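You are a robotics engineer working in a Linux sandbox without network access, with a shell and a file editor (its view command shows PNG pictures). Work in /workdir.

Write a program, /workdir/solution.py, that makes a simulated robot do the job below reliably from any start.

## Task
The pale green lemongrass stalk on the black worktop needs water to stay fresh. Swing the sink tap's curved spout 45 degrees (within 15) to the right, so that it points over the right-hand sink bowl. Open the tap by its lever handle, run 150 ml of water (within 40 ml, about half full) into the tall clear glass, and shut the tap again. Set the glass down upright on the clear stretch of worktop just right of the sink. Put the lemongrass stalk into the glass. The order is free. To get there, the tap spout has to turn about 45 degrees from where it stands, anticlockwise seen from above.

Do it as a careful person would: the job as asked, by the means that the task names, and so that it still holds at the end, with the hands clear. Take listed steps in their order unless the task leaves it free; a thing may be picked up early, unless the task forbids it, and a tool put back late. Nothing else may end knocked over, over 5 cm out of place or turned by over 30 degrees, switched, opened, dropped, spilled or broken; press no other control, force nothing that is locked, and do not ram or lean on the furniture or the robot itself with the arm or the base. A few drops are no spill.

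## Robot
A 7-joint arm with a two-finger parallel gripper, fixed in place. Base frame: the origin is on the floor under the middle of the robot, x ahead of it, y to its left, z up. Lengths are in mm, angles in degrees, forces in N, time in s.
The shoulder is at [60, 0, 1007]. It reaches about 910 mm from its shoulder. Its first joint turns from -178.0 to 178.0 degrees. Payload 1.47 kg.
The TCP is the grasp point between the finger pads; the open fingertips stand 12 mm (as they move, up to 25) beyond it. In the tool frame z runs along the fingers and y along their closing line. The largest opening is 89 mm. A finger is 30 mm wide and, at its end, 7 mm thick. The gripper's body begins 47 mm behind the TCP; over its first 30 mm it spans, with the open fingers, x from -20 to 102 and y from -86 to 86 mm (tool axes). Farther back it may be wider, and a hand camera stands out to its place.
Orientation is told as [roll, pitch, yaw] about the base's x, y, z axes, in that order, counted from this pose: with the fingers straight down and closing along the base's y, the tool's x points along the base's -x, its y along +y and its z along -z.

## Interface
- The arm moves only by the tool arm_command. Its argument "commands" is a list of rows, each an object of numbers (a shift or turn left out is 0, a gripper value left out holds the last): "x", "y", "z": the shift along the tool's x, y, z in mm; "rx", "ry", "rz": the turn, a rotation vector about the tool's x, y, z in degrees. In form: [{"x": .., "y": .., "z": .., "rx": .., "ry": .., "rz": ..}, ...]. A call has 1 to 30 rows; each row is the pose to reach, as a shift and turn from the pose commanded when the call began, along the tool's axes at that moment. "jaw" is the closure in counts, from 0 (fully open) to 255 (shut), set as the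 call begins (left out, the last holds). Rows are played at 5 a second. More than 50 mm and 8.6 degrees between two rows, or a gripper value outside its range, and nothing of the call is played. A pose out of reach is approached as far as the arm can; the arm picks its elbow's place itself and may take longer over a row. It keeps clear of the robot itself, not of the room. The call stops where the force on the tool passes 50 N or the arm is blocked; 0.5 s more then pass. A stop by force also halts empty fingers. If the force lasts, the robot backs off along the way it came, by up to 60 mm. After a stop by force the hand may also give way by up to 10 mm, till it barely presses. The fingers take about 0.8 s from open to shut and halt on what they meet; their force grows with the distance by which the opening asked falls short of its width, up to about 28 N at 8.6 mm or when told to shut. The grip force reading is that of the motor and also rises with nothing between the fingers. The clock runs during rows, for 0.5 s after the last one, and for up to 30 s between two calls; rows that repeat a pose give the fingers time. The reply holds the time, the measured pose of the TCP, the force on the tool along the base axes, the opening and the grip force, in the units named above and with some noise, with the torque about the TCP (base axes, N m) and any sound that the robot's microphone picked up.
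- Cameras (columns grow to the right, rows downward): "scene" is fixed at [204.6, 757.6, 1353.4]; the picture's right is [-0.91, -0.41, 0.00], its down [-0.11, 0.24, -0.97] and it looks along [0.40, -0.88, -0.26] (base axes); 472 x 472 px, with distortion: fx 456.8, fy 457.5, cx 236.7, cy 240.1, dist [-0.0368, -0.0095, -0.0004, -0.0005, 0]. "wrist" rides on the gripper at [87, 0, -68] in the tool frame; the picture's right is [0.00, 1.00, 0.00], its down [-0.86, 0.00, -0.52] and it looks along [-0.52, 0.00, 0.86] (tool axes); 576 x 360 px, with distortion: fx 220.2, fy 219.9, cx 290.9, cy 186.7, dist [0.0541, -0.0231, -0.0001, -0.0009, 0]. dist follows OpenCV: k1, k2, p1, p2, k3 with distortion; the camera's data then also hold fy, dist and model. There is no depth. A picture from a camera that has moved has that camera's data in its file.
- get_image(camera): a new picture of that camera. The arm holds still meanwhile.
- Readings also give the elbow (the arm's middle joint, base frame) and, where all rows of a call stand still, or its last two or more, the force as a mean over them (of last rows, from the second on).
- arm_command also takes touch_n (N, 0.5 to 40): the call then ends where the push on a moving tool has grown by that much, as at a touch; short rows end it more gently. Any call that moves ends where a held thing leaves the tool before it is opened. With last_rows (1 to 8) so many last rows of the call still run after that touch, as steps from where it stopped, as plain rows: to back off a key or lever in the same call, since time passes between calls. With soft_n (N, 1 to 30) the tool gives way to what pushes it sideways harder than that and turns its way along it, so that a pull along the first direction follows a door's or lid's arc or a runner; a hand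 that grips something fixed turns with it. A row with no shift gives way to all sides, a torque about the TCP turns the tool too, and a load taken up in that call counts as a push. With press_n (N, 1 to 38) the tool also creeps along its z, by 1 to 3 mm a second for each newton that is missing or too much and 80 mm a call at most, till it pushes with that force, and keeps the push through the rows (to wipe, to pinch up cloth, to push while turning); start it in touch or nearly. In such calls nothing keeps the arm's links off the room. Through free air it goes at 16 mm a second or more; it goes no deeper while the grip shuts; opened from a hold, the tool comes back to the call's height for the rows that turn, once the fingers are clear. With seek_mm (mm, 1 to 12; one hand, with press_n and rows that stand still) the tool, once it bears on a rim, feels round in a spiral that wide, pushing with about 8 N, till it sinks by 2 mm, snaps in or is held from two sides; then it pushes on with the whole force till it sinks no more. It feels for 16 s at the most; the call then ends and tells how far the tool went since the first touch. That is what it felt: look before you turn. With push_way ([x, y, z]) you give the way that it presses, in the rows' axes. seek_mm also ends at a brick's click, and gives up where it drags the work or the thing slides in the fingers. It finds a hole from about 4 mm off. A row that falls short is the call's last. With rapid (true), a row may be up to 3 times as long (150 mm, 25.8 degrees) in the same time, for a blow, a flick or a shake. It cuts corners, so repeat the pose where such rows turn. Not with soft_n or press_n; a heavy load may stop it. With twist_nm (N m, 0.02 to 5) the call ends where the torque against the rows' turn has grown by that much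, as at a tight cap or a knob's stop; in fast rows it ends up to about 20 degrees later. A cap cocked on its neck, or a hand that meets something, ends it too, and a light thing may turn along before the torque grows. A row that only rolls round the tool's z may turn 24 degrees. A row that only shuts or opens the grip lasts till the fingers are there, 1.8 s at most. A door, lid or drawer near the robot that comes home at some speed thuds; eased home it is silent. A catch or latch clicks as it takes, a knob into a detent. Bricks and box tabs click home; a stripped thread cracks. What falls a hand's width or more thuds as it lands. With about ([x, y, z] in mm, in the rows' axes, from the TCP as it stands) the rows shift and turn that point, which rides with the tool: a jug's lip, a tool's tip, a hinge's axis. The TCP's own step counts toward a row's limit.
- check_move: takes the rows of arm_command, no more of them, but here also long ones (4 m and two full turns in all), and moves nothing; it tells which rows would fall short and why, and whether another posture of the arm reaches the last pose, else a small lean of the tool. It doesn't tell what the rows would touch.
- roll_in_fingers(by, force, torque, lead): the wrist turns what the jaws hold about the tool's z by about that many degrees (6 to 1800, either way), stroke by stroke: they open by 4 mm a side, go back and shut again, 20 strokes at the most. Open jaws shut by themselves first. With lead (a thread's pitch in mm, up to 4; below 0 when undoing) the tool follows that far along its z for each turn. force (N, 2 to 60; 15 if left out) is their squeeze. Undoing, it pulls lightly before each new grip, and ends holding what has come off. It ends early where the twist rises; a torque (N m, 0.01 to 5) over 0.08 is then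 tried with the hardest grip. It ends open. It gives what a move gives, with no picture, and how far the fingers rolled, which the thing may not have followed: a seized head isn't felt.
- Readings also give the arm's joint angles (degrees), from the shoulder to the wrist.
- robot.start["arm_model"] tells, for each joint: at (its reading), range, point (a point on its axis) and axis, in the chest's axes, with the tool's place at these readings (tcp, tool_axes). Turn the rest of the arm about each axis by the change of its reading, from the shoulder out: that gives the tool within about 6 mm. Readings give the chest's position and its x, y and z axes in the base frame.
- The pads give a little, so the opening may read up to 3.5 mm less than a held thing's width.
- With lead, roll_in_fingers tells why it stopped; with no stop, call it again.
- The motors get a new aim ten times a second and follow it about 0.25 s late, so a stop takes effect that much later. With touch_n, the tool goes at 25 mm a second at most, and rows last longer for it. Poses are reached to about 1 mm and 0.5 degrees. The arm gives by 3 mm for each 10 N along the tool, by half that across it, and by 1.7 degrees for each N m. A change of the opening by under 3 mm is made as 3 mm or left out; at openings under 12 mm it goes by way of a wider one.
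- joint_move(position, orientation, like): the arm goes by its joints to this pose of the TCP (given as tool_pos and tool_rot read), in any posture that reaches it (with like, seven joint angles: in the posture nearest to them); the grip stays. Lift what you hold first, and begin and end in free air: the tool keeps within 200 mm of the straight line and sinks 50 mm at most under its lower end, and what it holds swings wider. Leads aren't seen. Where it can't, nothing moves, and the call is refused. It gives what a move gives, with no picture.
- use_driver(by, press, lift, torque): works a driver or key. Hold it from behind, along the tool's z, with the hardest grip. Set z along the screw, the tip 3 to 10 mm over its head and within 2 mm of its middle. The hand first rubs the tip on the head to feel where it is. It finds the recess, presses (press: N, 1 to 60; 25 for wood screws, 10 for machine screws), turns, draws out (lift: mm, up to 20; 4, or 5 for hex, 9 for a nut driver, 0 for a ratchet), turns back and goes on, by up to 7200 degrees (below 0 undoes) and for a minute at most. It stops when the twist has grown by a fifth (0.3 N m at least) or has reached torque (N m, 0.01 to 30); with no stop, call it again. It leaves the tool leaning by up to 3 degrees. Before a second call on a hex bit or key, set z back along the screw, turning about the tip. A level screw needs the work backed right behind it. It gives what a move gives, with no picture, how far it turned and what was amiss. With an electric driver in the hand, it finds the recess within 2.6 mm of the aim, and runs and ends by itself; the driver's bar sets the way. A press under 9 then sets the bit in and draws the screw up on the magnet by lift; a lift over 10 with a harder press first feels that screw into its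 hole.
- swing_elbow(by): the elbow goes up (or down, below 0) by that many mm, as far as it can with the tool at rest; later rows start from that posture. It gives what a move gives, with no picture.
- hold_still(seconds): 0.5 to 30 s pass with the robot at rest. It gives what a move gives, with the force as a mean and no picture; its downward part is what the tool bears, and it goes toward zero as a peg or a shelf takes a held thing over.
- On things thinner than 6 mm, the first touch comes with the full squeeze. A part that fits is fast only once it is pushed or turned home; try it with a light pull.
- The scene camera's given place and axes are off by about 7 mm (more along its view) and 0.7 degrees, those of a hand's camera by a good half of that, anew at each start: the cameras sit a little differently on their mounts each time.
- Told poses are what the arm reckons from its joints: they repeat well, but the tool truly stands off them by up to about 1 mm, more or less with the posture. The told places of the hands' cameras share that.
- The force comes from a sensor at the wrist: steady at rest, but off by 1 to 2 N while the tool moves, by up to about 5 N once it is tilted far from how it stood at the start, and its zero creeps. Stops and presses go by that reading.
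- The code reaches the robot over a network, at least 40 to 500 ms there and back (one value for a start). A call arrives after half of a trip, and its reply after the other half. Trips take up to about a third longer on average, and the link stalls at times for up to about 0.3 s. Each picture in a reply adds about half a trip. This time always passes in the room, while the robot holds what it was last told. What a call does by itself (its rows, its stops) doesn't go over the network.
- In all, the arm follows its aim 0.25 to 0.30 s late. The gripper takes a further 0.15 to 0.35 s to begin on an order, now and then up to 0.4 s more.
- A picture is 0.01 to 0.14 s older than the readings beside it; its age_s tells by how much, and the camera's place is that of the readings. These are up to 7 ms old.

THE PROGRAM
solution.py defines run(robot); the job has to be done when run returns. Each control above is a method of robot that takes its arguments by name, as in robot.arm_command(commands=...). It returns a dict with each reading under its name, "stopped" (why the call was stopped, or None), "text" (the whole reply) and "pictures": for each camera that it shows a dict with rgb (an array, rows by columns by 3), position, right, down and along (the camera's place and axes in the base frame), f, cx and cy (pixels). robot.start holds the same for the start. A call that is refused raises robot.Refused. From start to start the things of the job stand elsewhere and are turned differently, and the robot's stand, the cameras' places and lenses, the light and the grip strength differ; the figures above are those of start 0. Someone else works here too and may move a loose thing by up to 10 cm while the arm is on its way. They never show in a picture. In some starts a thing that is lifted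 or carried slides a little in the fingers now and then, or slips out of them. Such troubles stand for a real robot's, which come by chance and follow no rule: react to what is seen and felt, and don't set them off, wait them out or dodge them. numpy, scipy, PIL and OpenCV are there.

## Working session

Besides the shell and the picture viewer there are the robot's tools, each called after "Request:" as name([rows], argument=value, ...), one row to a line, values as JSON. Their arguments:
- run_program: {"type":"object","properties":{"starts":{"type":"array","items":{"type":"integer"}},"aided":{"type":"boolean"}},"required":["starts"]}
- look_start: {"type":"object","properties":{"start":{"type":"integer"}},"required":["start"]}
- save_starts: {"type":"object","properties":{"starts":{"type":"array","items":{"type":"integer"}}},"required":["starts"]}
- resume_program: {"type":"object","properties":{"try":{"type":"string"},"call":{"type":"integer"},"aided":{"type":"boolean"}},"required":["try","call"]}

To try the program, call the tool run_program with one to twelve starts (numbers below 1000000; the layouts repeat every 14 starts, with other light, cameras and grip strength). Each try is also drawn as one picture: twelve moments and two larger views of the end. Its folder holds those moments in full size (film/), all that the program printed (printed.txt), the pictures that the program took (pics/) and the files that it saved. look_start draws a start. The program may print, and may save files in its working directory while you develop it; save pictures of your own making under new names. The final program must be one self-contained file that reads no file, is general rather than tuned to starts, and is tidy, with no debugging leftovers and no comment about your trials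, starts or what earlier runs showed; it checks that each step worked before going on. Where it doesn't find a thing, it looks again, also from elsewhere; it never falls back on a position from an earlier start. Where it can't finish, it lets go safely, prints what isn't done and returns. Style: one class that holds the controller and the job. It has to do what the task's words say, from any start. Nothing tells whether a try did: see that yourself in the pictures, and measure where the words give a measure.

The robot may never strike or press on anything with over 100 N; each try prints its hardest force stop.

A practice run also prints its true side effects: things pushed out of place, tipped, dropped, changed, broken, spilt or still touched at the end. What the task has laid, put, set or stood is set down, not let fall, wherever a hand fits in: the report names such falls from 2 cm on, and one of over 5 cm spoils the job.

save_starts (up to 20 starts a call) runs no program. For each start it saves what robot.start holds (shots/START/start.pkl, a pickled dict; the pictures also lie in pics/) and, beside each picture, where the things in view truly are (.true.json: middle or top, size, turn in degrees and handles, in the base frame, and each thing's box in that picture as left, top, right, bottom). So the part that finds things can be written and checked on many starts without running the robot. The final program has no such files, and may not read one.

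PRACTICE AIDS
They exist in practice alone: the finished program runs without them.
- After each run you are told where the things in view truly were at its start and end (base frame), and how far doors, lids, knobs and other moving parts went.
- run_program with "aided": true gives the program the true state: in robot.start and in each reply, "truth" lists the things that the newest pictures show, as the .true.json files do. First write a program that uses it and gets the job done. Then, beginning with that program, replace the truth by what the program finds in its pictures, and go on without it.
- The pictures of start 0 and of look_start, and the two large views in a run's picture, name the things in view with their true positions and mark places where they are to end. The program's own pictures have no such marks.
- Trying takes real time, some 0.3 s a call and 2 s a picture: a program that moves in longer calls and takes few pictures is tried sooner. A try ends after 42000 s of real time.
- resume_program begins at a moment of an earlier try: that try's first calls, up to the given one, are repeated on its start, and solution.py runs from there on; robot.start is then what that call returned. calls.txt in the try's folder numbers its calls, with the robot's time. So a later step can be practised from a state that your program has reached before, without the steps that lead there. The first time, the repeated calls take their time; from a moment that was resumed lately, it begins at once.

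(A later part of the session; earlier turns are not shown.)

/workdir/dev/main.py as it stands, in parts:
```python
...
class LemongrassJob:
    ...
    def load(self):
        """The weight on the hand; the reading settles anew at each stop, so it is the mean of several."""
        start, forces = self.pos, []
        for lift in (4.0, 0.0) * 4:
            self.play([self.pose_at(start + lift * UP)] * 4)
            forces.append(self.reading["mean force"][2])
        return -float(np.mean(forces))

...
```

```bash
cd /workdir && sed -n 830,1220p dev/main.py
```

```text
        finally:
            self.release(OPEN)
            self.move(self.pos - 110 * self.axes[:, 2])

    def pull_lever(self, rest, *angles):
        """Command the hand round the lever's arc and count the water that has run; gives the lever's angle."""
        clock, toward = self.reading["t"], -level(self.sink[2])
        arc = [rest + LEVER_GRIP * (np.sin(a) * toward + (np.cos(a) - 1) * UP) for a in np.radians(angles)]
        self.play([self.pose_at(pos) for pos in arc], coupled=True)
        angle = np.degrees(np.arcsin((self.measured()[0] - rest) @ toward / LEVER_ARM))
        flow, spent = FLOW_PER_DEGREE * max(angle - LEVER_PLAY, 0.0), self.reading["t"] - clock
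        self.poured += self.flow * (spent - SETTLED) + flow * SETTLED
        self.flow, self.lag = flow, spent - ROW * len(angles) - 0.5
        return angle

    def run_water(self, amount):
        """Take hold of the lever, let an amount of water run, and draw the hand back."""
        rod = self.place(0.0, LEVER_Y, LEVER_AXIS_Z + LEVER_GRIP)
        before, front = self.place(-235.0, LEVER_Y, 1030.0), self.bowl_front()
        self.leave_bowl()
        self.move(front, bearing(front))
        self.jump(before, self.sink[2] + 6.0, 75.0)
        try:
            self.move(rod - 45 * level(self.heading), opening=40.0)
            if self.move(rod, step=5.0, touch=8.0):
                raise Trouble("the hand met something on its way to the lever")
            self.grip("the lever", LEVER_WIDTH)
            self.work_lever(amount)
        finally:
            self.release(40.0)
            self.move(before)

    def work_lever(self, amount):
        """Pull the held lever, wait for an amount of water by the flow at its angle, and push it shut."""
        rest, goal, asked, angle = self.pos, self.poured + amount, LEVER_GOAL + 6.0, LEVER_GOAL
        self.tap_open = True
        try:
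            angle = self.pull_lever(rest, asked / 2, asked)
            while angle < LEVER_GOAL - 3:
                if asked > LEVER_GOAL + 18:
                    raise Trouble("the lever does not open")
                asked += min(LEVER_GOAL - angle, 6.0)
                angle = self.pull_lever(rest, asked, asked)
            while goal - self.poured > 4 * self.flow > 0:
                self.pull_lever(rest, *[asked] * 5)
            wait = round(((goal - self.poured) / max(self.flow, 10.0) - self.lag - 0.55) / ROW)
            angle = self.pull_lever(rest, *[asked] * max(wait, 0), asked / 2, 0.8 * (angle - asked))
        finally:
            for push in 0.8 * (LEVER_GOAL - asked) - np.arange(0.0, 6.0):
                if angle < 0.8:
                    break
                angle = self.pull_lever(rest, push)
            self.tap_open = angle > 1.5
            self.pull_lever(rest, 0.0)
        if self.tap_open:
            raise Trouble("the tap does not shut")

    # ------------------------------------------------------------------ the glass

    def over_bowl(self, point):
        x, y = self.along_sink(point)
        return BOWL_X[0] < x < BOWL_X[1] and BOWL_Y[0] < y < BOWL_Y[1]

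    def hand_in_bowl(self):
        return self.over_bowl(self.pos) and self.pos[2] < 960.0

    def glass_under_outlet(self):
        return self.glass is not None and apart(self.glass, self.outlet(self.spout, BOWL_Z)) < 19

    def glass_on_stretch(self):
        if self.glass is None or self.held == GLASS:
            return False
        return bool((np.abs(np.subtract(self.along_sink(self.glass), STRETCH_MIDDLE)) < STRETCH_HALF).all())

    def bowl_front(self):
        """A place over the bowl where the hand can turn, clear of the spout and of the robot itself."""
        front = self.place(*BOWL_FRONT, 1050.0)
        return front + max(385.0 - apart(front, SHOULDER), 0.0) * level(bearing(front))

    def enter_bowl(self, pos):
        """Go down into the bowl short of the spout, and on to a place in it."""
        opening = None if self.held else OPEN
        if not self.hand_in_bowl():
            if not self.held:
                if self.along_sink(self.pos)[1] < SINK_Y[0]:
                    self.rise(TRAVEL_Z)
                self.glass_tilt = GLASS_TILTS[0]
                self.jump(self.bowl_front(), bearing(self.bowl_front()), self.glass_tilt)
            entry = self.place(*BOWL_ENTRY, self.pos[2] if self.held else 1000.0)
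            self.move(entry, self.sink[2] + BOWL_HEADING, step=25.0, opening=opening)
            self.move(at_height(entry, 890.0), step=25.0)
        self.move(pos, step=25.0, opening=opening)

    def leave_bowl(self, z=1000.0):
        if self.hand_in_bowl():
            self.move(self.place(*BOWL_ENTRY, 890.0), step=25.0)
            self.move(self.place(*BOWL_ENTRY, z), step=25.0)

    def look_at_glass(self):
        """Look at the glass from above it; gives how far it is from where it was thought to be."""
        known, self.glass = self.glass, self.find_glass([self.look()], self.glass, 130)
        if self.glass is None:
            raise Trouble("the glass is not where it was")
        return apart(known, self.glass)

    def hover_over_glass(self):
        """Bring the open hand over the glass, wherever it stands, till a look shows it right below."""
        if self.glass is None:
            self.locate_glass()
        for _ in range(4):
            hover = self.glass + (GLASS_GRIP + 70) * UP
            if self.over_bowl(self.glass):
                x, y = self.along_sink(self.glass)
                if not (BOWL_X[0] + 120 < x < BOWL_X[1] - 60 and BOWL_Y[0] + 110 < y < BOWL_Y[1] - 50):
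                    raise Trouble("the glass stands too close to the bowl's wall")
                self.enter_bowl(hover)
            else:
                hold = self.plan_glass_grip(self.glass, GLASS_TILTS)
                if hold is None:
                    raise Trouble("the glass is out of reach")
                _, heading, self.glass_tilt = hold
                self.travel(hover, heading, self.glass_tilt, OPEN)
            if self.look_at_glass() < 10:
                return
        raise Trouble("the glass does not stay put")

    def grip_glass(self):
        """From above the glass, look once more, go down round its rim and grip it."""
        self.move(self.glass + (GLASS_GRIP + 45) * UP)
        if self.look_at_glass() > 4:
            raise Trouble("the glass has moved")
        if self.move(self.glass + GLASS_GRIP * UP, step=4.0, touch=4.0):
            raise Trouble("the fingers met the glass's rim")
        self.held = self.grip(GLASS, 2 * GLASS_RADIUS, GLASS_SQUEEZE)

    def stand_glass(self, foot):
        """From above a place, lower the glass till it stands, let go, and see that it is there."""
        grip = foot + GLASS_GRIP * UP
        if np.linalg.norm(grip + GLASS_LIFT * UP - self.pos) > 3:
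            self.move(grip + GLASS_LIFT * UP, step=15.0)
        self.glass = foot
        if not self.move(grip - 12 * UP, step=2.0, touch=2.5):
            raise Trouble("the glass found nothing to stand on")
        self.release(OPEN)
        self.move(grip + 70 * UP, step=20.0)
        self.look_at_glass()

    def stand_glass_in_bowl(self):
        self.enter_bowl(self.under_outlet(BOWL_Z + GLASS_GRIP + GLASS_LIFT))
        self.stand_glass(self.under_outlet(BOWL_Z))

    def put_glass_under_spout(self):
        """From above the glass, take it and stand it under the outlet."""
        stops = [] if self.hand_in_bowl() else self.plan_carry(self.glass, self.heading)[1:-1]
        self.grip_glass()
        self.rise(self.pos[2] + GLASS_LIFT, step=15.0)
        for stop in stops:
            self.move(*stop, step=25.0)
        self.stand_glass_in_bowl()
        if not self.glass_under_outlet():
            raise Trouble("the glass is not under the outlet")

    def water_weighed(self):
        """From above the glass, lift it a little and tell the ml in it by its weight."""
        tare = self.load()
        self.grip_glass()
        self.rise(self.pos[2] + GLASS_LIFT, step=15.0)
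        weight = self.load() - tare
        self.stand_glass(self.glass)
        return max(weight - GLASS_WEIGHT, 0.0) / WEIGHT_PER_ML

    def fill_glass(self):
        """Run the water that the glass lacks and look at its level; a glass left in doubt is weighed first."""
        self.hover_over_glass()
        if self.poured:
            self.water = self.water_weighed()
        if self.water < WATER_LEAST:
            if not self.glass_under_outlet():
                self.put_glass_under_spout()
            if not self.poured:
                self.dry_wall = self.wall_colours(self.view)
            self.run_water(WATER_GOAL - self.water)
            self.hover_over_glass()
            if self.glass_under_outlet():
                self.water = self.water_seen(self.view)

    def set_glass_on_worktop(self):
        """Carry the glass to a place on the clear stretch that the stalk leaves free."""
        if self.stalk is None:
            self.locate_stalk()
        self.hover_over_glass()
        heading, foot = self.plan_stand()
        stops = self.plan_carry(foot, heading)[-2::-1] if self.hand_in_bowl() else [(at_height(foot, CARRY_Z), heading)]
        self.grip_glass()
        self.rise(self.pos[2] + GLASS_LIFT, step=15.0)
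        self.leave_bowl(CARRY_Z)
        for stop in stops:
            self.move(*stop, step=25.0)
        stalk = self.find_stalk(self.look(), foot, 240)
        if stalk is not None and apart(np.linspace(*stalk, 23), foot).min() < GLASS_RADIUS + 15:
            self.stalk = stalk
            raise Trouble("the lemongrass lies where the glass was to stand")
        self.stand_glass(foot)

    # ------------------------------------------------------------------ the stalk

    def take_stalk(self):
        """Pick the stalk up; gives the grip that holds it."""
        for attempt in range(5):
            _, grip = self.plan_stalk_grip(self.stalk_grips(), self.glass)
            if grip is None:
                raise Trouble("the lemongrass lies where the hand cannot get at it")
            pos, (heading, tilt, roll) = grip["pos"], grip["angles"]
            hover = within_reach(pos + 90 * UP, heading, tilt)
            if attempt and apart(hover, self.pos) < 25 and abs(heading - self.heading) < 10:
                break
            self.travel(hover, heading, tilt, 60.0)
            self.stalk = self.find_stalk(self.look(), self.stalk.mean(0), 240)
            if self.stalk is None:
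                raise Trouble("the lemongrass is not where it was")
        else:
            raise Trouble("the lemongrass does not stay put")
        self.move(pos + 20 * UP, heading, tilt, roll, opening=STALK_OPENING)
        touched = self.move(pos - 8 * UP, step=1.5, touch=2.0)
        if touched and self.pos[2] > pos[2] + 3:
            raise Trouble("the fingers came down on something")
        height = self.pos[2] + 2.0 - 0.14 * abs(roll) if touched else pos[2]
        self.move(at_height(pos, height + 4))
        self.move(at_height(pos, height))
        self.held = self.grip(STALK, STALK_WIDTH, STALK_SQUEEZE)
        self.stalk = None
        self.rise(940.0, step=20.0)
        self.rise(1040.0, step=25.0)
        self.move(within_reach(at_height(self.pos, 1080.0), heading, 0.0), heading, 0.0, 0.0)
        return grip

    def place_stalk(self):
        """Pick the stalk up, stand it in the glass, and see that it is there."""
        if self.stalk is None:
            self.locate_stalk()
        if not self.stalk_stands:
            self.stand_stalk_in_glass(self.take_stalk())
            self.locate_stalk()

    def stand_stalk_in_glass(self, grip):
        """Turn the held stalk nearly upright, lower it into the glass till it touches the floor, and let go."""
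        def merit(turn):
            pose = self.stalk_pose(grip, self.glass, bearing(self.glass) + turn, 0.0, 14.0)
            return min(self.room(self.hand_at(50.0, *pose)), 35.0) - 0.1 * abs(turn)

        outward = bearing(self.glass)
        stands = [self.glass - 90 * level(outward) + side * level(outward + 90) for side in (-70, 70)]
        stand = min(stands, key=lambda pos: apart(pos, self.place(*STRETCH_MIDDLE, 0.0)))
        self.move(within_reach(at_height(stand, 1090.0), 0.0, 0.0), bearing(stand))
        self.move(within_reach(at_height(stand, 1050.0 + 0.7 * grip["length"]), self.heading, 40.0), tilt=40.0)
        self.look_at_glass()
        if not self.glass_on_stretch():
            raise Trouble("the glass is no longer on the clear stretch")
        if not self.reaches_glass(grip, self.glass):
            raise Trouble("the lemongrass has to be gripped anew to reach the glass")
        outward = bearing(self.glass)
        heading = outward + max(np.arange(-30.0, 31.0, 15.0), key=merit)
        self.jump(within_reach(at_height(self.glass - 50 * level(outward), self.pos[2]), outward, 40.0), outward, 40.0)
        self.move(*self.stalk_pose(grip, self.glass, outward, STALK_OVER_GLASS))
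        self.move(*self.stalk_pose(grip, self.glass, heading, STALK_OVER_GLASS - 20), step=25.0)
        end = self.stalk_pose(grip, self.glass, heading, 0.0, 14.0)[0]
        if self.move(end + 25 * UP, step=5.0, touch=2.5):
            raise Trouble("the lemongrass met the glass")
        if not self.move(end - 12 * UP, step=1.5, touch=1.5) or self.pos[2] < end[2] - 9:
            raise Trouble("the lemongrass did not meet the glass's floor")
        self.release(50.0)
        self.move(self.pos - 50 * self.axes[:, 2], step=20.0)
        self.move(self.pos + 110 * UP, outward)
        self.move(within_reach(self.pos + 20 * UP, outward, 40.0), tilt=40.0)

    def lay_stalk_down(self):
        """Lay the held stalk on the freest part of the stretch."""
        def room(spot):
            line = spot + np.outer(np.linspace(-170, 90, 14), level(bearing(spot)))
            inside = min(self.along_sink(line)[0].min() - WORKTOP_FRONT, SINK_Y[0] - self.along_sink(line)[1].max())
            points = np.vstack([line, self.hand_at(STALK_OPENING, spot + STALK_DEPTH * UP, bearing(spot), 0.0)])
            return min(self.room(points, self.glass), inside + 40) * reachable(spot + 40 * UP, bearing(spot), 0.0)

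        spots = plane(self.place(*STRETCH_MIDDLE, 0.0), 140, 20.0, WORKTOP_Z + STALK_WIDTH / 2)
        spot = max(spots.reshape(-1, 3), key=room)
        self.rise(1200.0 if self.tilt > 20 else 1080.0, step=20.0)
        self.move(self.pos, bearing(self.pos))
        self.move(within_reach(at_height(spot, 1200.0), 0.0, 0.0), bearing(spot), 0.0, 0.0)
        self.move(spot + 70 * UP)
        self.move(spot + 10 * UP, step=2.0, touch=2.0)
        self.release(STALK_OPENING)

    # ------------------------------------------------------------------ the job

    def put_down(self):
        """Take what is held to a place where it can be picked up again."""
        if self.held == GLASS and self.over_bowl(self.pos):
            self.rise(BOWL_Z + GLASS_GRIP + GLASS_LIFT, step=15.0)
            self.stand_glass_in_bowl()
        elif self.held == GLASS:
            heading, foot = self.plan_stand()
            self.rise(CARRY_Z, step=15.0)
            self.move(at_height(foot, CARRY_Z), heading, self.glass_tilt, 0.0, step=25.0)
            self.stand_glass(foot)
        elif self.held == STALK:
            self.lay_stalk_down()

    def put_down_here(self):
        """Lower what is held straight down till it rests on something, and let go."""
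        if self.held == GLASS:
            self.glass = None
        self.move(at_height(self.pos, BOWL_Z), step=4.0, touch=3.0)
        self.release(OPEN)

    def lift_hand(self):
        """Lift the empty hand out from between the things."""
        if self.sink is not None:
            self.rise((BOWL_Z if self.hand_in_bowl() else WORKTOP_Z) + GLASS_GRIP + 70, step=20.0)

    def recover(self):
        """Get the hand empty and into free air; tells whether it is."""
        for way in (self.put_down, self.put_down, self.put_down_here):
            if self.held:
                self.attempt(way)
        return not self.held and (self.attempt(self.lift_hand) or self.attempt(self.lift_hand))

    def steps_left(self):
        """The steps that are still to do, as (what is wanting, the method that does it)."""
        steps = ((self.clutter is not None, "the sink and the worktop are not surveyed", self.survey),
                 (self.spout_swung, "the spout is not swung", self.swing_spout),
                 (self.water >= WATER_LEAST, "the glass is not filled", self.fill_glass),
                 (self.glass_on_stretch() and self.water, "the glass is not set down", self.set_glass_on_worktop),
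                 (self.stalk_stands, "the lemongrass is not in the glass", self.place_stalk))
        return [step[1:] for step in steps if not step[0]]

    def attempt(self, step):
        """Run a step; tells whether it went through."""
        try:
            step()
        except (Trouble, self.robot.Refused) as trouble:
            print(f"{step.__name__}: {trouble}")
            return False
        return True

    def run(self):
        tries = collections.Counter()
        while self.steps_left() and not self.tap_open:
            wanting, step = self.steps_left()[0]
            tries[wanting] += 1
            if tries[wanting] > TRIES:
                break
            if not self.attempt(step) and not self.recover():
                break
        wanting = [name for name, _ in self.steps_left()] + (["the tap is not shut"] if self.tap_open else [])
        if wanting and self.sink is not None:
            self.attempt(self.leave_bowl)
        print("Not done: " + "; ".join(wanting) if wanting else f"Done, with about {self.water:.0f} ml in the glass.")


def run(robot):
    LemongrassJob(robot).run()
```

```bash
cd /workdir && ls && ls -d tries/* 2>/dev/null | tail -15; cat dev/ed.py; cat dev/ksim.py | head -120
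```

```text
dev
pics
runs
shots
solution.py
start0
tmp
import re
s=open('/workdir/dev/main.py').read()
def rep(a,b):
    global s
    assert s.count(a)>=1,a
    s=s.replace(a,b)
def span(name):
    m=re.search(r'\n    (@staticmethod\n    )?def %s\(.*?(?=\n\n    (def |@|# ---)|\n\n\ndef )'%name,s,re.S); assert m,name
    return m
def sub(name,new):
    global s
    m=span(name); s=s[:m.start()]+('\n'+new.strip('\n') if new else '')+s[m.end()+(0 if new else 1):]
def after(name,new):
    global s
    m=span(name); s=s[:m.end()]+'\n\n'+new.strip('\n')+s[m.end():]
def done(): open('/workdir/dev/main.py','w').write(s)
"""kinematic stand-in for the robot, to check postures, reach and clearances on random layouts"""
import sys,pickle,json
exec(open('/workdir/dev/main.py').read())
from scipy.spatial.transform import Rotation as Rot
src=open('/workdir/dev/base.py').read(); exec(src[src.index('class Arm'):src.index('def jaw')])
np.set_printoptions(precision=0,suppress=True,linewidth=170)
class Refused(Exception): pass
def cyl(c,r,z0,z1,fill=False):
    rs=np.arange(r,0,-10.) if fill else [r]
    return np.array([[c[0]+q*np.cos(a),c[1]+q*np.sin(a),z] for q in rs for a in np.arange(0,6.28,10/q) for z in (np.r_[np.arange(z0,z1,10.),z1] if q==r else [z1])])
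class Sim:
    Refused=Refused
    def __init__(s,i,tap):
        s.start=pickle.load(open(f'/workdir/shots/{i}/start.pkl','rb')); s.a=Arm(s.start); s.q=np.array(s.start['joint angles']); s.p,s.R=s.a.fk(s.q)[:2]
        s.w=88.8; s.t=0; s.trace=[]; s.tag=''; s.tap=tap; s.block=None
    def step(s,q,p,R,like=None,n=2):
        for k in range(n):
            t,Rq,P,A=s.a.fk(q); e=np.r_[(p-t)/1000,Rot.from_matrix(R@Rq.T).as_rotvec()]
            J=np.vstack([np.cross(A,t-P).T/1000,A.T]); Ji=J.T@np.linalg.inv(J@J.T+(1e-5 if like is None else 1e-3*(k<n-15)+1e-5)*np.eye(6)); dq=Ji@e
            if like is not None and k<n-15: dq+=(np.eye(7)-Ji@J)@np.radians(like-q)*.3
            dq*=min(1,.3/(np.abs(dq).max()+1e-9)); q=np.clip(q+np.degrees(dq),s.a.lim[:,0],s.a.lim[:,1])
        return q
    def reply(s,stopped=None):
        t,R,P,A=s.a.fk(s.q); err=np.linalg.norm(t-s.p)
        if err>3: s.p=t
        return dict(t=s.t,tool_pos=t,tool_rot=Rot.from_matrix(R@TOOL_DOWN.T).as_euler('xyz',degrees=True),gripper_width=s.w,stopped=stopped,text='out of reach' if err>3 else '',**{'joint angles':s.q.copy(),'mean force':[0,0,0]})
    def rec(s): s.trace.append((s.tag,s.q.copy(),s.w,*s.a.fk(s.q)[:3]))
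    def arm_command(s,commands,jaw=None,touch_n=None):
        assert 1<=len(commands)<=30
        if jaw is not None: s.w=max(88.8-jaw/2.85,s.block or 0)
        p0,R0=s.p,s.R; s.t+=.6+.2*len(commands); last=np.zeros(6)
        for k,c in enumerate(commands):
            v=np.array([c[n] for n in('x','y','z','rx','ry','rz')]); d=np.linalg.norm((v-last)[:3])
            assert d<=50 and np.degrees((Rot.from_rotvec(v[3:],degrees=True)*Rot.from_rotvec(last[3:],degrees=True).inv()).magnitude())<=8.6,(s.tag,v,last)
            for f in ((.34,.67,1) if d>6 or np.abs(v-last)[3:].max()>1 else (1,)):
                u=last+f*(v-last); s.p,s.R=p0+R0@u[:3],R0@Rot.from_rotvec(u[3:],degrees=True).as_matrix(); s.q=s.step(s.q,s.p,s.R)
            last=v; s.rec()
            if touch_n and d<2.1 and k>=len(commands)-7: return s.reply('as was asked')
        return s.reply()
    def joint_move(s,position,orientation,like):
        s.p,s.R=np.array(position),Rot.from_euler('xyz',orientation,degrees=True).as_matrix()@TOOL_DOWN
        q0,q1=s.q,s.step(np.array(like),s.p,s.R,np.array(like),70); s.t+=3
        for f in np.linspace(0,1,12)[1:]: s.q=q0+f*(q1-q0); s.rec()
        return s.reply()
class Job(LemongrassJob):
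    def setup(s,tap,glass,stalk):
        s.sink=np.r_[tap,0.]; s.G=glass; s.S=stalk; T=np.r_[tap,0]
        s.true=np.vstack([cyl((-60,-672),38,870,990),cyl((-57,-665),28,990,1040),cyl((-310,-1042),135,900,981),cyl((-310,-1042),115,981,1011,1),cyl((-30,-972),55,870,1070)])+T
        wall=s.place(*np.meshgrid([125.0],np.arange(-1200,0,10.),np.arange(880,1400,10.))).reshape(-1,3)
        s.clut=cKDTree(np.vstack([s.true,wall]))
    def survey(s):
        s.jump(np.array(SINK_VIEWS[0][0]),*SINK_VIEWS[0][1:]); list(s.worktop_views()); s.glass=s.G; s.stalk=s.S; s.clutter=s.clut
    def look(s): return None
    def find_glass(s,views,near,spread): return near if spread<150 else s.G
    def find_stalk(s,view,near,spread): return s.S
    def stalk_in_glass(s,v): return hasattr(s,'depth')
    def stand_stalk_in_glass(s,g): super().stand_stalk_in_glass(g); s.depth=0
    def wall_colours(s,v): return 0
    def water_seen(s,v): return 150.
    def stalk_shift(s,*a): return 0
    def stalk_pieces(s,*a): return np.empty((0,3))
    def weigh(s): s.n=getattr(s,'n',0)+1; return 2.2 if s.n==1 else 3.7
    def grip(s,name,width,opening=0.):
        s.robot.block=width; r=super().grip(name,width,opening); s.robot.block=None; return r
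    def play(s,*a,**k):
        f=sys._getframe(1)
        while f.f_code.co_name in('move','<genexpr>','travel','set_jaws','play','jump','approach'): f=f.f_back
        s.robot.tag=f.f_code.co_name; return super().play(*a,**k)
    def jump(s,*a):
        f=sys._getframe(1)
        while f.f_code.co_name in('travel',): f=f.f_back
        s.robot.tag='J'+f.f_code.co_name; return super().jump(*a)
def layout(seed):
    if seed<14:
        T={t['name']:t for t in json.load(open(f'/workdir/shots/{seed}/pics/000_scene.true.json'))['things']}
        tap=np.array(T['tap spout']['pivot'][:2]); g=at_height(T['tall glass']['centre'],870); c=at_height(T['lemongrass stalk']['centre'],876.5); u=level(T['lemongrass stalk']['yaw'])
        return tap,g,np.array([c-110*u,c+110*u])
    if seed>=1000:
        r=np.random.default_rng(seed); tap,g0,S0=layout(seed%14); T=np.r_[tap,0]
        while True:
            d=r.uniform(60,100)*level(r.uniform(0,360)); g,S=(g0+d,S0) if seed//14%3==0 else (g0,S0+d); L=np.linspace(*S,23)
            ok=apart(L,g).min()>50 and all(apart(L,T+[x,y,0]).min()>q+8 and apart(g,T+[x,y,0])>q+45 for x,y,q in((-310,-1042,125),(-60,-672,38),(-30,-972,55)))
            if ok and (L-T)[:,0].mean()>-500 and (L-T)[:,1].max()<-500 and (L-T)[:,1].mean()<-560 and -490<(g-T)[0] and (g-T)[1]<-578: return tap,g,S
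    r=np.random.default_rng(seed); tap=np.array([810,262.])+r.choice([-50,0,50],2)
    while True:
        g=np.r_[tap+[r.uniform(-470,-140),r.uniform(-845,-585)],870]; c=np.r_[tap+[r.uniform(-490,-200),r.uniform(-860,-600)],876.5]; u=level(r.uniform(-180,180)); S=np.array([c-110*u,c+110*u]); L=np.linspace(*S,23)
        if apart(L,g).min()>70 and apart(L,np.r_[tap+[-310,-1042],0]).min()>140 and apart(L,np.r_[tap+[-60,-672],0]).min()>55 and apart(g,SHOULDER)<790 and apart(c,SHOULDER)<730: return tap,g,S
def trial(seed):
    tap,g,S=layout(seed); rb=Sim(seed%14,tap); job=Job(rb); job.setup(tap,g,S); err=''
    import io,contextlib; buf=io.StringIO()
    try:
        with contextlib.redirect_stdout(buf): job.run()
    except Trouble as e: err=f'{rb.tag}: {e}'
    err+=buf.getvalue().replace('Done, with about 150 ml in the glass.\n','').replace('\n',' | ')
    tr=rb.trace[11:]; Q=np.array([t[1] for t in tr]); tree=cKDTree(job.true); out={}
    def worst(name,v): k=int(np.argmin(v)); out[name]=(round(float(v[k])),tr[k][0])
    worst('elbow',[t[5][3][2] for t in tr]); worst('j5',-np.abs(Q[:,4])); worst('j7',-np.abs(Q[:,6])); worst('j6',Q[:,5]); worst('j4',-Q[:,3])
    H=[t[3]+hand_points(t[2])@t[4].T for t in tr]
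    worst('clut',[tree.query(h)[0].min() for h in H])
    worst('cab',[min(np.hypot(max(tap[0]-210-p[0],0),max(1470-p[2],0)) for p in (t[5][4],t[5][6],t[3]-260*t[4][:,2]))-55 for t in tr])
    def spout(a):
        u=-level(a); T=np.r_[tap,0]; th=np.linspace(0,np.pi,30)
        return np.vstack([T+190*u+np.outer(np.arange(1100,1137,8),UP),T+95*u+1137*UP+95*(np.outer(np.cos(th),u)+np.outer(np.sin(th),UP)),T+np.outer(np.arange(880,1137,8),UP)])
    k0=min(k for k,t in enumerate(tr) if t[0]=='swing_spout') ; k1=max(k for k,t in enumerate(tr) if t[0]=='swing_spout'); t0,t1=cKDTree(spout(0)),cKDTree(spout(SPOUT_GOAL))
    worst('spout',[99 if k0<=k<k1 or tr[k][0] in('pull_lever',) else (t0 if k<k0 else t1).query(h)[0].min()-13 for k,h in enumerate(H)])
    return seed,err,out,getattr(job,'info','')
if __name__=='__main__':
    from multiprocessing import Pool
    R=Pool().map(trial,range(int(sys.argv[1]),int(sys.argv[2])))
    for r in R:
        if r[1]:
            tap,g,S=layout(r[0]); print('ERR',r[0],r[1][:110],'glass r',round(apart(g,SHOULDER)),'stalk r',apart(S,SHOULDER),S.mean(0)[:2]-tap)
    for k in R[0][2]: print(k,[(r[0],*r[2][k]) for r in sorted(R,key=lambda r:r[2][k][0])[:5]])
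```

```bash
cd /workdir && ls runs | tail -16; for s in 114 116 122; do d=$(ls -d runs/023*_$s* 2>/dev/null || ls -d runs/*$s); echo == $d; cat $d/printed.txt; ls $d; done
```

```text
022_start111
023_start112
023_start113
023_start114
023_start115
023_start116
023_start117
023_start118
023_start119
023_start120
023_start121
023_start122
023_start123
024_start114
024_start116
024_start122
== runs/023_start114 runs/024_start114
Done, with about 161 ml in the glass.
water 161 top 141 poured 148 depth 99.0 t 199.4
runs/023_start114:
calls.txt
film
film.png
pics
printed.txt
solution.py

runs/024_start114:
calls.txt
film
film.png
log.txt
pics
printed.txt
solution.py
== runs/023_start116 runs/024_start116
Done, with about 167 ml in the glass.
water 167 top 155 poured 146 depth 99.0 t 198.3
runs/023_start116:
calls.txt
film
film.png
pics
printed.txt
solution.py

runs/024_start116:
calls.txt
film
film.png
log.txt
pics
printed.txt
solution.py
== runs/023_start122 runs/024_start122
place_stalk: the lemongrass slipped out of the fingers
Not done: the lemongrass is not in the glass
water 170 top 161 poured 151 depth 99.0 t 183.1
runs/023_start122:
calls.txt
film
film.png
pics
printed.txt
solution.py

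runs/024_start122:
calls.txt
film
film.png
log.txt
pics
printed.txt
solution.pycat: runs/023_start114: Is a directory
cat: runs/023_start116: Is a directory
cat: runs/023_start122: Is a directory
```

```bash
cd /workdir && cat dev/wrap.py; cat dev/mk.sh; for s in 114 116 122; do echo == $s; cat runs/023_start$s/printed.txt; done; echo; tail -30 runs/024_start122/log.txt
```

```text
# ---- development wrapper
np.set_printoptions(precision=1, suppress=True, linewidth=200)
class Dev(LemongrassJob):
    def log(self, *a):
        with open("log.txt", "a") as f: print(f"[{self.reading['t']:.1f}]", *a, file=f)
    def truth(self, r):
        self.T = getattr(self, "T", {})
        for t in r.get("truth", []):
            n = t["name"]
            if n == "worktop beside the sink": continue
            key = [t.get("now"), ] if "now" in t else [t.get("centre"), t.get("yaw"), t.get("tilt")]
            if self.held and {GLASS: "tall glass", STALK: "lemongrass stalk"}[self.held] == n:
                p, A = self.measured(); self.log("   HELD", n, (np.array(t["centre"]) - p) @ A, key[1:], "tool tilt %.1f" % np.degrees(np.arccos(min(1, -A[2, 2]))))
            elif self.T.get(n, (None, None))[1] != key: self.log("   TRUE", n, *key)
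            self.T[n] = (t, key)
    def look(self):
        r = self.robot.get_image(camera="wrist"); self.truth(r)
        self.view = self.picture(r["pictures"]["wrist"]); return self.view
    def check_reply(self, touch=None):
        self.truth(self.reading); return super().check_reply(touch)
    def play(self, poses, opening=None, touch=None, coupled=False):
        try: return super().play(poses, opening, touch, coupled)
        finally:
            r = self.reading; import sys
            f = sys._getframe(1); names = []
            while f and len(names) < 1:
                if f.f_code.co_name not in ("move", "<genexpr>", "travel", "set_jaws", "wrapped"): names.append(f"{f.f_code.co_name}:{f.f_lineno}")
                f = f.f_back
            extra = [l[:300] for l in r["text"].split("\n") if l.split(":")[0] not in ("t","tool_pos","tool_rot","contact_force","ft_torque","gripper_width","grasp_force","joint angles","elbow","chest position","chest axes","mean force","joints allow a turn about the tool's z of")]
            self.log(names[0], len(poses), np.array(r["tool_pos"]), f"h{self.heading:.0f} t{self.tilt:.0f}", "e%.1f" % np.linalg.norm(r["tool_pos"] - poses[-1][0]), "F", r["contact_force"], "w", r["gripper_width"], r["grasp_force"], "j", np.round(r["joint angles"]).astype(int), extra or "")
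    def jump(self, pos, heading, tilt):
        super().jump(pos, heading, tilt); r = self.reading
        self.log("jump", np.array(r["tool_pos"]), f"h{self.heading:.0f} t{self.tilt:.0f}", "e%.1f" % np.linalg.norm(r["tool_pos"] - pos), "j", np.round(r["joint angles"]).astype(int))
    def find_glass(self, views, near, spread):
        g = super().find_glass(views, near, spread); self.log("GLASS", g); return g
    def find_stalk(self, view, near, spread):
        e = super().find_stalk(view, near, spread)
        self.log("STALK", None if e is None else (e.mean(0), round(float(np.degrees(np.arctan2(*(e[1] - e[0])[1::-1])))))); return e
    def stalk_in_glass(self, view):
        r = super().stalk_in_glass(view); self.log("STOOD", r); return r
    def pull_lever(self, rest, *a):
        an = super().pull_lever(rest, *a); self.log("LEVER asked %.1f got %.1f poured %.0f lag %.2f" % (a[-1], an, self.poured, self.lag)); return an
    def water_seen(self, view):
        w = super().water_seen(view); self.log("WATER %.0f" % w); return w
    def water_weighed(self):
        w = super().water_weighed(); self.log("WEIGHED %.0f" % w); print("weighed %.0f" % w); return w
    def set_glass_on_worktop(self):
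        super().set_glass_on_worktop()
        c = self.wall_colours(self.view); c += 2 * (c - c.mean(-1, keepdims=True))
        st = np.median(np.linalg.norm(ndimage.gaussian_filter(c, (2, 2, 0), order=(1, 0, 0)), axis=-1), axis=1); k = 24 + st[24:-8].argmax()
        self.top = np.pi * (WALL_RADII[:k] ** 2).sum() / 1000; self.log("WATER on worktop %.0f" % self.top)
    def attempt(self, step):
        self.log("STEP", step.__name__); r = super().attempt(step)
        if not r: self.log("STEP FAILED", step.__name__)
        return r
def run(robot):
    job = Dev(robot); job.truth(robot.start)
    try: job.run()
    except Exception as e:
        import traceback; job.log(traceback.format_exc()); print("FAILED", repr(e))
    print("water %.0f top %.0f poured %.0f depth %.1f" % (job.water, getattr(job, "top", -1), job.poured, getattr(job, "depth", 99)), "t", job.reading["t"])
cd /workdir && cat dev/main.py dev/wrap.py > solution.py && python3 -c "import solution"
== 114
fill_glass: the glass slipped out of the fingers
fill_glass: the glass was not found standing
fill_glass: the glass was not found standing
fill_glass: the glass was not found standing
fill_glass: the glass was not found standing
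fill_glass: the glass was not found standing
Not done: the glass is not filled; the glass is not set down; the lemongrass is not in the glass
== 116
fill_glass: the glass slipped out of the fingers
fill_glass: the glass was not found standing
fill_glass: the glass was not found standing
fill_glass: the glass was not found standing
fill_glass: the glass was not found standing
fill_glass: the glass was not found standing
Not done: the glass is not filled; the glass is not set down; the lemongrass is not in the glass
== 122
fill_glass: the glass slipped out of the fingers
fill_glass: the glass is not where it was
fill_glass: the glass was not found standing
fill_glass: the glass was not found standing
fill_glass: the glass is not where it was
fill_glass: the glass was not found standing
Not done: the glass is not filled; the glass is not set down; the lemongrass is not in the glass

[141.0] leave_bowl:915 7 [ 552.5  -69.9 1010.3] h52 t30 e1.1 F [-0.1, -0.8, -3.5] w 70.4 22.5 j [ 49 -10 -65 120  24  54 -80] 
[146.6]    HELD tall glass [-21.1   0.3  36.9] [-149.0, 1] tool tilt 29.9
[146.6] set_glass_on_worktop:1016 23 [ 500.3 -519.6 1009.5] h-50 t30 e0.8 F [0.2, 0.3, -3.5] w 70.4 22.9 j [  1  38 -66  92  50  46 -29] 
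[146.6]    HELD tall glass [-21.1   0.3  36.9] [-149.0, 1] tool tilt 29.9
[146.6] STALK (array([ 361.4, -638.6,  876.5]), 172)
[152.2]    HELD tall glass [-21.6   0.6  36.2] [-149.0, 1] tool tilt 29.9
[152.2] stand_glass:960 24 [ 500.9 -519.1  975.1] h-50 t30 e12.1 F [0.2, 0.2, -1.8] w 70.4 22.2 j [  0  39 -63  95  53  42 -31] ["stopped in row 20: the force on the tool changed by as much as was asked; the commanded pose now lies on the row's line, as far along as the tool got"]
[154.5]    TRUE tall glass [500.0, -519.0, 933.0] -149.0 0
[154.5] release:611 4 [ 500.9 -519.1  975.1] h-50 t30 e0.0 F [0.3, 0.2, 0.3] w 88.7 0.0 j [  0  39 -63  95  53  42 -31] 
[156.6] stand_glass:963 6 [ 500.1 -519.  1045.1] h-50 t30 e0.3 F [0.3, 0.1, 0.3] w 88.7 0.1 j [  1  35 -67  89  46  50 -26] 
[156.6] GLASS [ 500.4 -519.   870. ]
[156.6] WATER on worktop 161
[156.6] STEP place_stalk
[158.8] rise:559 4 [ 499.8 -518.9 1120.1] h-50 t30 e0.3 F [0.1, 0.2, 0.0] w 88.7 0.1 j [ -2  34 -70  78  42  61 -22] 
[162.6] jump [ 286.5 -544.2 1120.5] h-188 t0 e0.6 j [-66  29  -3  53   1  99 120]
[164.8] take_stalk:1035 6 [ 312.  -607.3  987. ] h-188 t0 e0.7 F [-0.1, -0.3, -0.5] w 59.8 0.1 j [-65  42  -4  54   3  84 119] 
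[164.8] STALK (array([ 364.1, -638.5,  876.5]), 172)
[167.2] take_stalk:1041 4 [ 322.  -632.8  918.2] h-188 t0 e0.8 F [0.1, 0.0, 0.1] w 36.7 0.1 j [-65  50  -4  51   4  79 119] 
[171.6]    TRUE basin cupboard right door 0.0
[171.6] take_stalk:1042 20 [ 322.8 -632.8  894.5] h-188 t0 e5.0 F [0.5, -0.3, 0.4] w 36.7 0.0 j [-65  50  -5  55   4  75 119] ["stopped in row 18: the force on the tool changed by as much as was asked; the commanded pose now lies on the row's line, as far along as the tool got"]
[173.1] take_stalk:1046 3 [ 322.3 -632.9  900.3] h-188 t0 e0.3 F [0.2, -0.2, -0.2] w 36.7 0.0 j [-65  50  -5  54   4  76 119] 
[174.6] take_stalk:1047 3 [ 322.5 -632.8  896.6] h-188 t0 e0.1 F [0.1, -0.1, -0.1] w 36.7 0.1 j [-65  50  -5  54   4  76 119] 
[176.8]    TRUE lemongrass stalk [362.0, -638.0, 877.0] 172.0 0
[176.8] grip:604 4 [ 322.5 -632.8  896.9] h-188 t0 e0.3 F [0.2, -0.3, -0.1] w 12.2 12.8 j [-65  50  -5  55   4  76 119] 
[178.8]    HELD lemongrass stalk [-33.8  -0.1  63.2] [172.0, 0] tool tilt 0.1
[180.6] rise:559 5 [ 320.4 -625.4  940. ] h-188 t0 e1.0 F [0.1, -0.2, -0.1] w 8.5 0.1 j [-65  47  -5  52   4  80 119] 
[180.6] STEP FAILED place_stalk
[180.6] STEP lift_hand
[183.1] rise:559 8 [ 303.1 -585.2 1045. ] h-188 t0 e0.6 F [0.2, -0.3, 0.0] w 8.5 0.1 j [-64  36  -7  53   4  90 118] 
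[183.1] STEP leave_bowl
```

```bash
cd /workdir && head -c 6000 runs/023_start114/calls.txt
```

```text
1 3.7 s joint_move
2 3.8 s get_image
3 6.9 s joint_move
4 7.0 s get_image
5 9.5 s joint_move
6 9.6 s get_image
7 11.3 s joint_move
8 11.4 s get_image
9 13.7 s joint_move
10 14.0 s get_image
11 17.3 s joint_move
12 18.8 s arm_command
13 21.6 s arm_command
14 24.1 s arm_command
15 26.0 s arm_command
16 31.4 s arm_command
17 33.7 s arm_command
18 36.0 s arm_command
19 37.8 s arm_command
20 39.8 s joint_move
21 41.2 s arm_command
22 41.4 s get_image
23 42.9 s arm_command
24 43.0 s get_image
25 46.2 s arm_command
26 48.3 s arm_command
27 50.0 s arm_command
28 51.9 s arm_command
29 53.6 s hold_still
30 55.0 s arm_command
31 55.1 s get_image
32 56.8 s arm_command
33 57.9 s joint_move
34 59.7 s arm_command
35 59.9 s get_image
36 61.9 s joint_move
37 62.0 s get_image
38 64.7 s joint_move
39 67.9 s arm_command
40 70.2 s arm_command
41 71.4 s arm_command
42 71.6 s get_image
43 72.9 s arm_command
44 75.0 s arm_command
45 76.7 s arm_command
46 79.9 s joint_move
47 80.0 s get_image
48 82.4 s joint_move
49 82.5 s get_image
50 82.8 s get_image
51 84.9 s joint_move
52 85.0 s get_image
53 87.7 s joint_move
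54 87.8 s get_image
55 91.4 s joint_move
56 94.8 s arm_command
57 96.8 s arm_command
58 98.2 s arm_command
59 98.3 s get_image
60 99.7 s arm_command
61 101.7 s arm_command
62 103.6 s arm_command
63 106.8 s joint_move
64 106.9 s get_image
65 109.3 s joint_move
66 109.5 s get_image
67 109.7 s get_image
68 111.2 s joint_move
69 111.3 s get_image
70 114.0 s joint_move
71 114.1 s get_image
72 117.7 s joint_move
73 120.9 s arm_command
74 123.0 s arm_command
75 124.3 s arm_command
76 124.4 s get_image
77 125.8 s arm_command
78 127.9 s arm_command
79 129.5 s arm_command
80 132.7 s joint_move
81 132.8 s get_image
82 134.6 s joint_move
83 134.7 s get_image
84 135.0 s get_image
85 136.4 s joint_move
86 136.6 s get_image
87 138.4 s joint_move
88 138.6 s get_image
89 141.3 s joint_move
90 144.6 s arm_command
91 146.6 s arm_command
92 147.9 s arm_command
93 148.0 s get_image
94 149.4 s arm_command
95 151.5 s arm_command
96 153.2 s arm_command
97 156.5 s joint_move
98 156.8 s get_image
99 158.4 s joint_move
100 158.6 s get_image
101 158.8 s get_image
102 160.9 s joint_move
103 161.1 s get_image
104 162.9 s joint_move
105 165.0 s arm_command
106 165.1 s get_image
107 167.8 s joint_move
108 171.1 s arm_command
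109 173.2 s arm_command
110 174.4 s arm_command
111 174.8 s get_image
112 176.2 s arm_command
113 178.3 s arm_command
114 180.0 s arm_command
115 183.1 s joint_move
116 183.2 s get_image
117 185.0 s joint_move
118 185.1 s get_image
```

```bash
cd /workdir && diff <(head -1190 runs/024_start122/solution.py) dev/main_v4.py | head -20; ls runs/023_start116/pics | head -30; ls runs/023_start116/film; sed -n 24,34p runs/023_start116/calls.txt; sed -n 24,34p runs/023_start122/calls.txt
```

```text
48c48
< TRIES = 1
---
> TRIES = 6
1180,1190d1179
< 
< 
< # ---- development wrapper
< np.set_printoptions(precision=1, suppress=True, linewidth=200)
< class Dev(LemongrassJob):
<     def log(self, *a):
<         with open("log.txt", "a") as f: print(f"[{self.reading['t']:.1f}]", *a, file=f)
<     def truth(self, r):
<         self.T = getattr(self, "T", {})
<         for t in r.get("truth", []):
<             n = t["name"]
000_scene.json
000_scene.png
000_wrist.json
000_wrist.png
002_wrist.json
002_wrist.png
005_wrist.json
005_wrist.png
007_wrist.json
007_wrist.png
009_wrist.json
009_wrist.png
012_wrist.json
012_wrist.png
028_wrist.json
028_wrist.png
031_wrist.json
031_wrist.png
040_wrist.json
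040_wrist.png
045_wrist.json
045_wrist.png
047_wrist.json
047_wrist.png
054_wrist.json
054_wrist.png
060_wrist.json
060_wrist.png
063_wrist.json
063_wrist.png
00_0s.png
01_17s.png
02_29s.png
03_45s.png
04_59s.png
05_76s.png
06_87s.png
07_106s.png
08_119s.png
09_143s.png
10_160s.png
11_185s.png
24 39.9 s get_image
25 43.1 s arm_command
26 44.9 s arm_command
27 46.6 s arm_command
28 50.4 s arm_command
29 52.0 s hold_still
30 53.5 s arm_command
31 53.6 s get_image
32 55.1 s arm_command
33 58.6 s joint_move
34 60.4 s arm_command
24 50.5 s joint_move
25 52.1 s arm_command
26 52.4 s get_image
27 54.1 s arm_command
28 54.6 s get_image
29 56.4 s arm_command
30 56.7 s get_image
31 60.2 s arm_command
32 62.5 s arm_command
33 64.3 s arm_command
34 67.6 s arm_command
```

View /workdir/runs/023_start116/film.png

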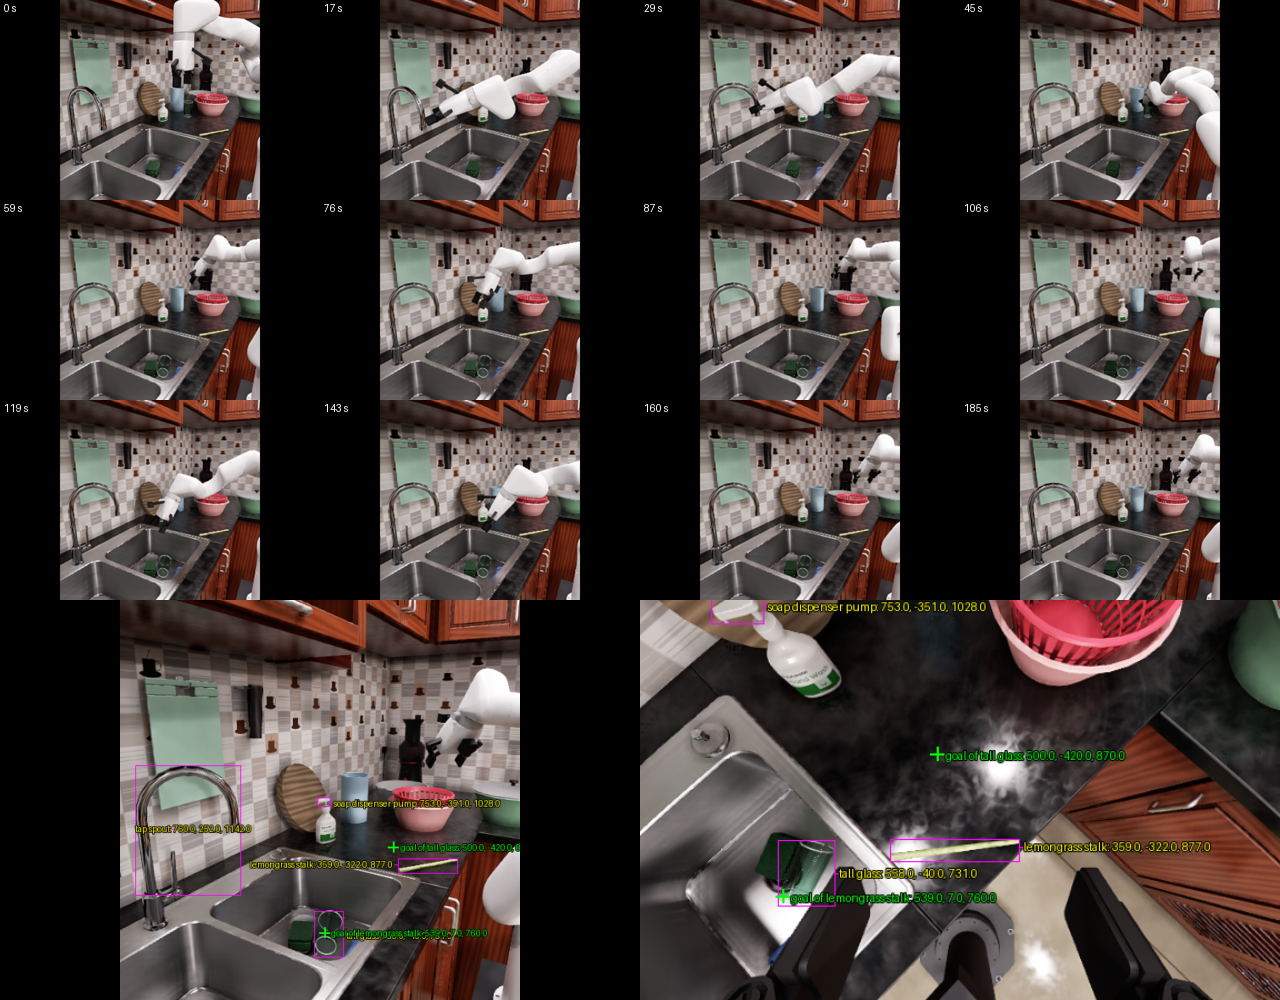

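```bash
cd /workdir && python3 - <<'E'
import glob,re,numpy as np
for f in sorted(glob.glob('runs/*/log.txt')):
    seqs=[];cur=[]
    for l in open(f):
        m=re.search(r'HELD tall glass \[(.*?)\] \[(.*?)\]',l)
        if m: cur.append(np.r_[np.array(m.group(1).split(),float),float(m.group(2).split(',')[1])])
        elif ('release' in l or 'FAILED' in l) and cur: seqs.append(cur);cur=[]
    if cur: seqs.append(cur)
    for c in seqs:
        c=np.array(c); d=np.linalg.norm(c[:,:3]-c[0,:3],axis=1)
        if d.max()>2.5: print(f.split('/')[1],len(c),'slide',np.round(d,0),'tilt',c[:,3].max())
E
```

```text
018_start11 6 slide [0. 0. 1. 5. 5. 5.] tilt 2.0
018_start16 2 slide [ 0. 40.] tilt 22.0
018_start7 6 slide [0. 1. 1. 1. 3. 2.] tilt 1.0
019_start16 6 slide [0. 3. 3. 8. 8. 7.] tilt 3.0
019_start19 6 slide [0. 1. 1. 2. 2. 3.] tilt 1.0
019_start26 6 slide [0. 2. 2. 3. 3. 2.] tilt 2.0
020_start5 6 slide [ 0.  0.  9.  9. 69. 69.] tilt 0.0
020_start7 10 slide [ 0.  1.  1.  0.  1.  1.  8.  8. 69. 68.] tilt 1.0
020_start7 5 slide [0. 1. 2. 5. 5.] tilt 0.0
021_start3 6 slide [0. 1. 1. 7. 7. 7.] tilt 1.0
024_start114 5 slide [ 0.  6.  5.  5. 10.] tilt 2.0
024_start114 6 slide [0. 5. 5. 5. 5. 4.] tilt 0.0
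024_start116 6 slide [0. 3. 3. 3. 3. 3.] tilt 2.0
024_start116 6 slide [0. 0. 3. 3. 3. 3.] tilt 1.0
```

```bash
cd /workdir && python3 - <<'E'
import glob,json,numpy as np
for s in (114,116,122):
    T={t['name']:t for t in json.load(open(f'shots/{s%14}/pics/000_scene.true.json'))['things']}
    tap=np.array(T['tap spout']['pivot'][:2])
    print(s,'tap',tap,'glass',np.array(T['tall glass']['centre'][:2])-tap)
    for f in sorted(glob.glob(f'runs/023_start{s}/pics/*wrist.json'))[6:10]:
        j=json.load(open(f)); p=np.array(j['position']); r,d,a=(np.array(j[k]) for k in('right','down','along'))
        x=-0.86*d-0.52*a; z=-0.52*d+0.86*a; tcp=p-87*x+68*z
        print('  ',f[-14:],np.round(tcp[:2]-tap),round(tcp[2]))
E
grep -n -B6 -A12 'tilt 22\|, 22\]' runs/018_start16/log.txt | cut -c1-330 | head -50
```

```text
114 tap [860. 212.] glass [-262. -587.]
   028_wrist.json [-263. -585.] 1045
   031_wrist.json [-263. -586.] 1019
   040_wrist.json [-261. -498.] 1045
   045_wrist.json [-329. -599.] 1200
116 tap [810. 312.] glass [-190. -833.]
   028_wrist.json [-191. -835.] 1044
   031_wrist.json [-191. -835.] 1019
   040_wrist.json [-233. -491.] 1044
   045_wrist.json [-330. -601.] 1199
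122 tap [810. 212.] glass [-274. -638.]
   028_wrist.json [-273. -636.] 1045
   033_wrist.json [-280. -718.] 1044
   036_wrist.json [-280. -737.] 1045
   038_wrist.json [-280. -738.] 1019
51-[50.4] grip_glass:869 3 [ 516.6 -385.9 1019.8] h-40 t30 e0.9 F [0.5, 0.1, 0.1] w 88.8 0.0 j [-35   4  -6 115   1  31  -1] 
52-[53.6] grip_glass:870 12 [ 515.4 -386.4  975.4] h-40 t30 e0.6 F [0.1, 0.2, -0.1] w 88.8 0.2 j [-35   7  -6 120   2  24  -2] 
53-[56.0]    TRUE tall glass [517.0, -387.0, 933.0] 29.0 0
54-[56.0] grip:583 4 [ 515.7 -386.8  974.9] h-40 t30 e0.7 F [0.2, 0.5, 0.0] w 66.4 26.7 j [-35   7  -6 120   2  24  -2] 
55-[57.9]    HELD tall glass [-20.5  -0.   36.7] [29.0, 0] tool tilt 30.0
56-[57.9] rise:538 5 [ 515.4 -386.8 1020. ] h-40 t30 e0.4 F [0.3, 0.2, -1.9] w 66.4 26.7 j [-34   4  -6 116   1  31  -1] 
57:[60.0]    HELD tall glass [-27.2   6.6  76. ] [45.0, 22] tool tilt 30.0
58-[60.0] enter_bowl:832 21 [ 541.3 -291.4 1020.4] h-11 t30 e227.1 F [-0.3, -0.5, 1.2] w 37.3 2.9 j [-31  -2  -2 121  19  34 -35] ['stopped in row 7: the held thing left the tool; the commanded pose is now the measured one']
59-[60.0] STEP FAILED fill_glass
60-[60.0] STEP let_go
61-[61.6]    TRUE tall glass [563.0, -268.0, 968.0] 51.0 7
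62-[61.6] rise:538 4 [ 541.3 -291.4 1044.9] h-11 t30 e0.1 F [0.3, -0.1, -2.2] w 7.6 27.6 j [-31  -3  -3 118  17  38 -33] 
63-[61.6] STEP fill_glass
64-[63.2]    TRUE tall glass [562.0, -269.0, 1043.0] 51.0 7
65-[63.2] rise:538 4 [ 540.7 -291.5 1120. ] h-11 t30 e0.6 F [0.1, -0.1, -2.0] w 7.6 27.4 j [-31  -5  -3 108  14  50 -29] 
66-[65.0]    TRUE tall glass [546.0, -376.0, 1043.0] 22.0 7
67-[65.0] jump [ 515.9 -386.6 1120. ] h-40 t30 e0.3 j [-35   1  -6 102   0  47   0]
68-[67.3]    TRUE tall glass [456.0, -504.0, 902.0] 180.0 87
69-[67.3] hover_over_glass:861 4 [ 516.  -385.6 1045.3] h-40 t30 e0.8 F [0.3, 0.1, 0.5] w 88.8 0.0 j [-34   3  -6 113   0  35   0] ['heard: thud']
```

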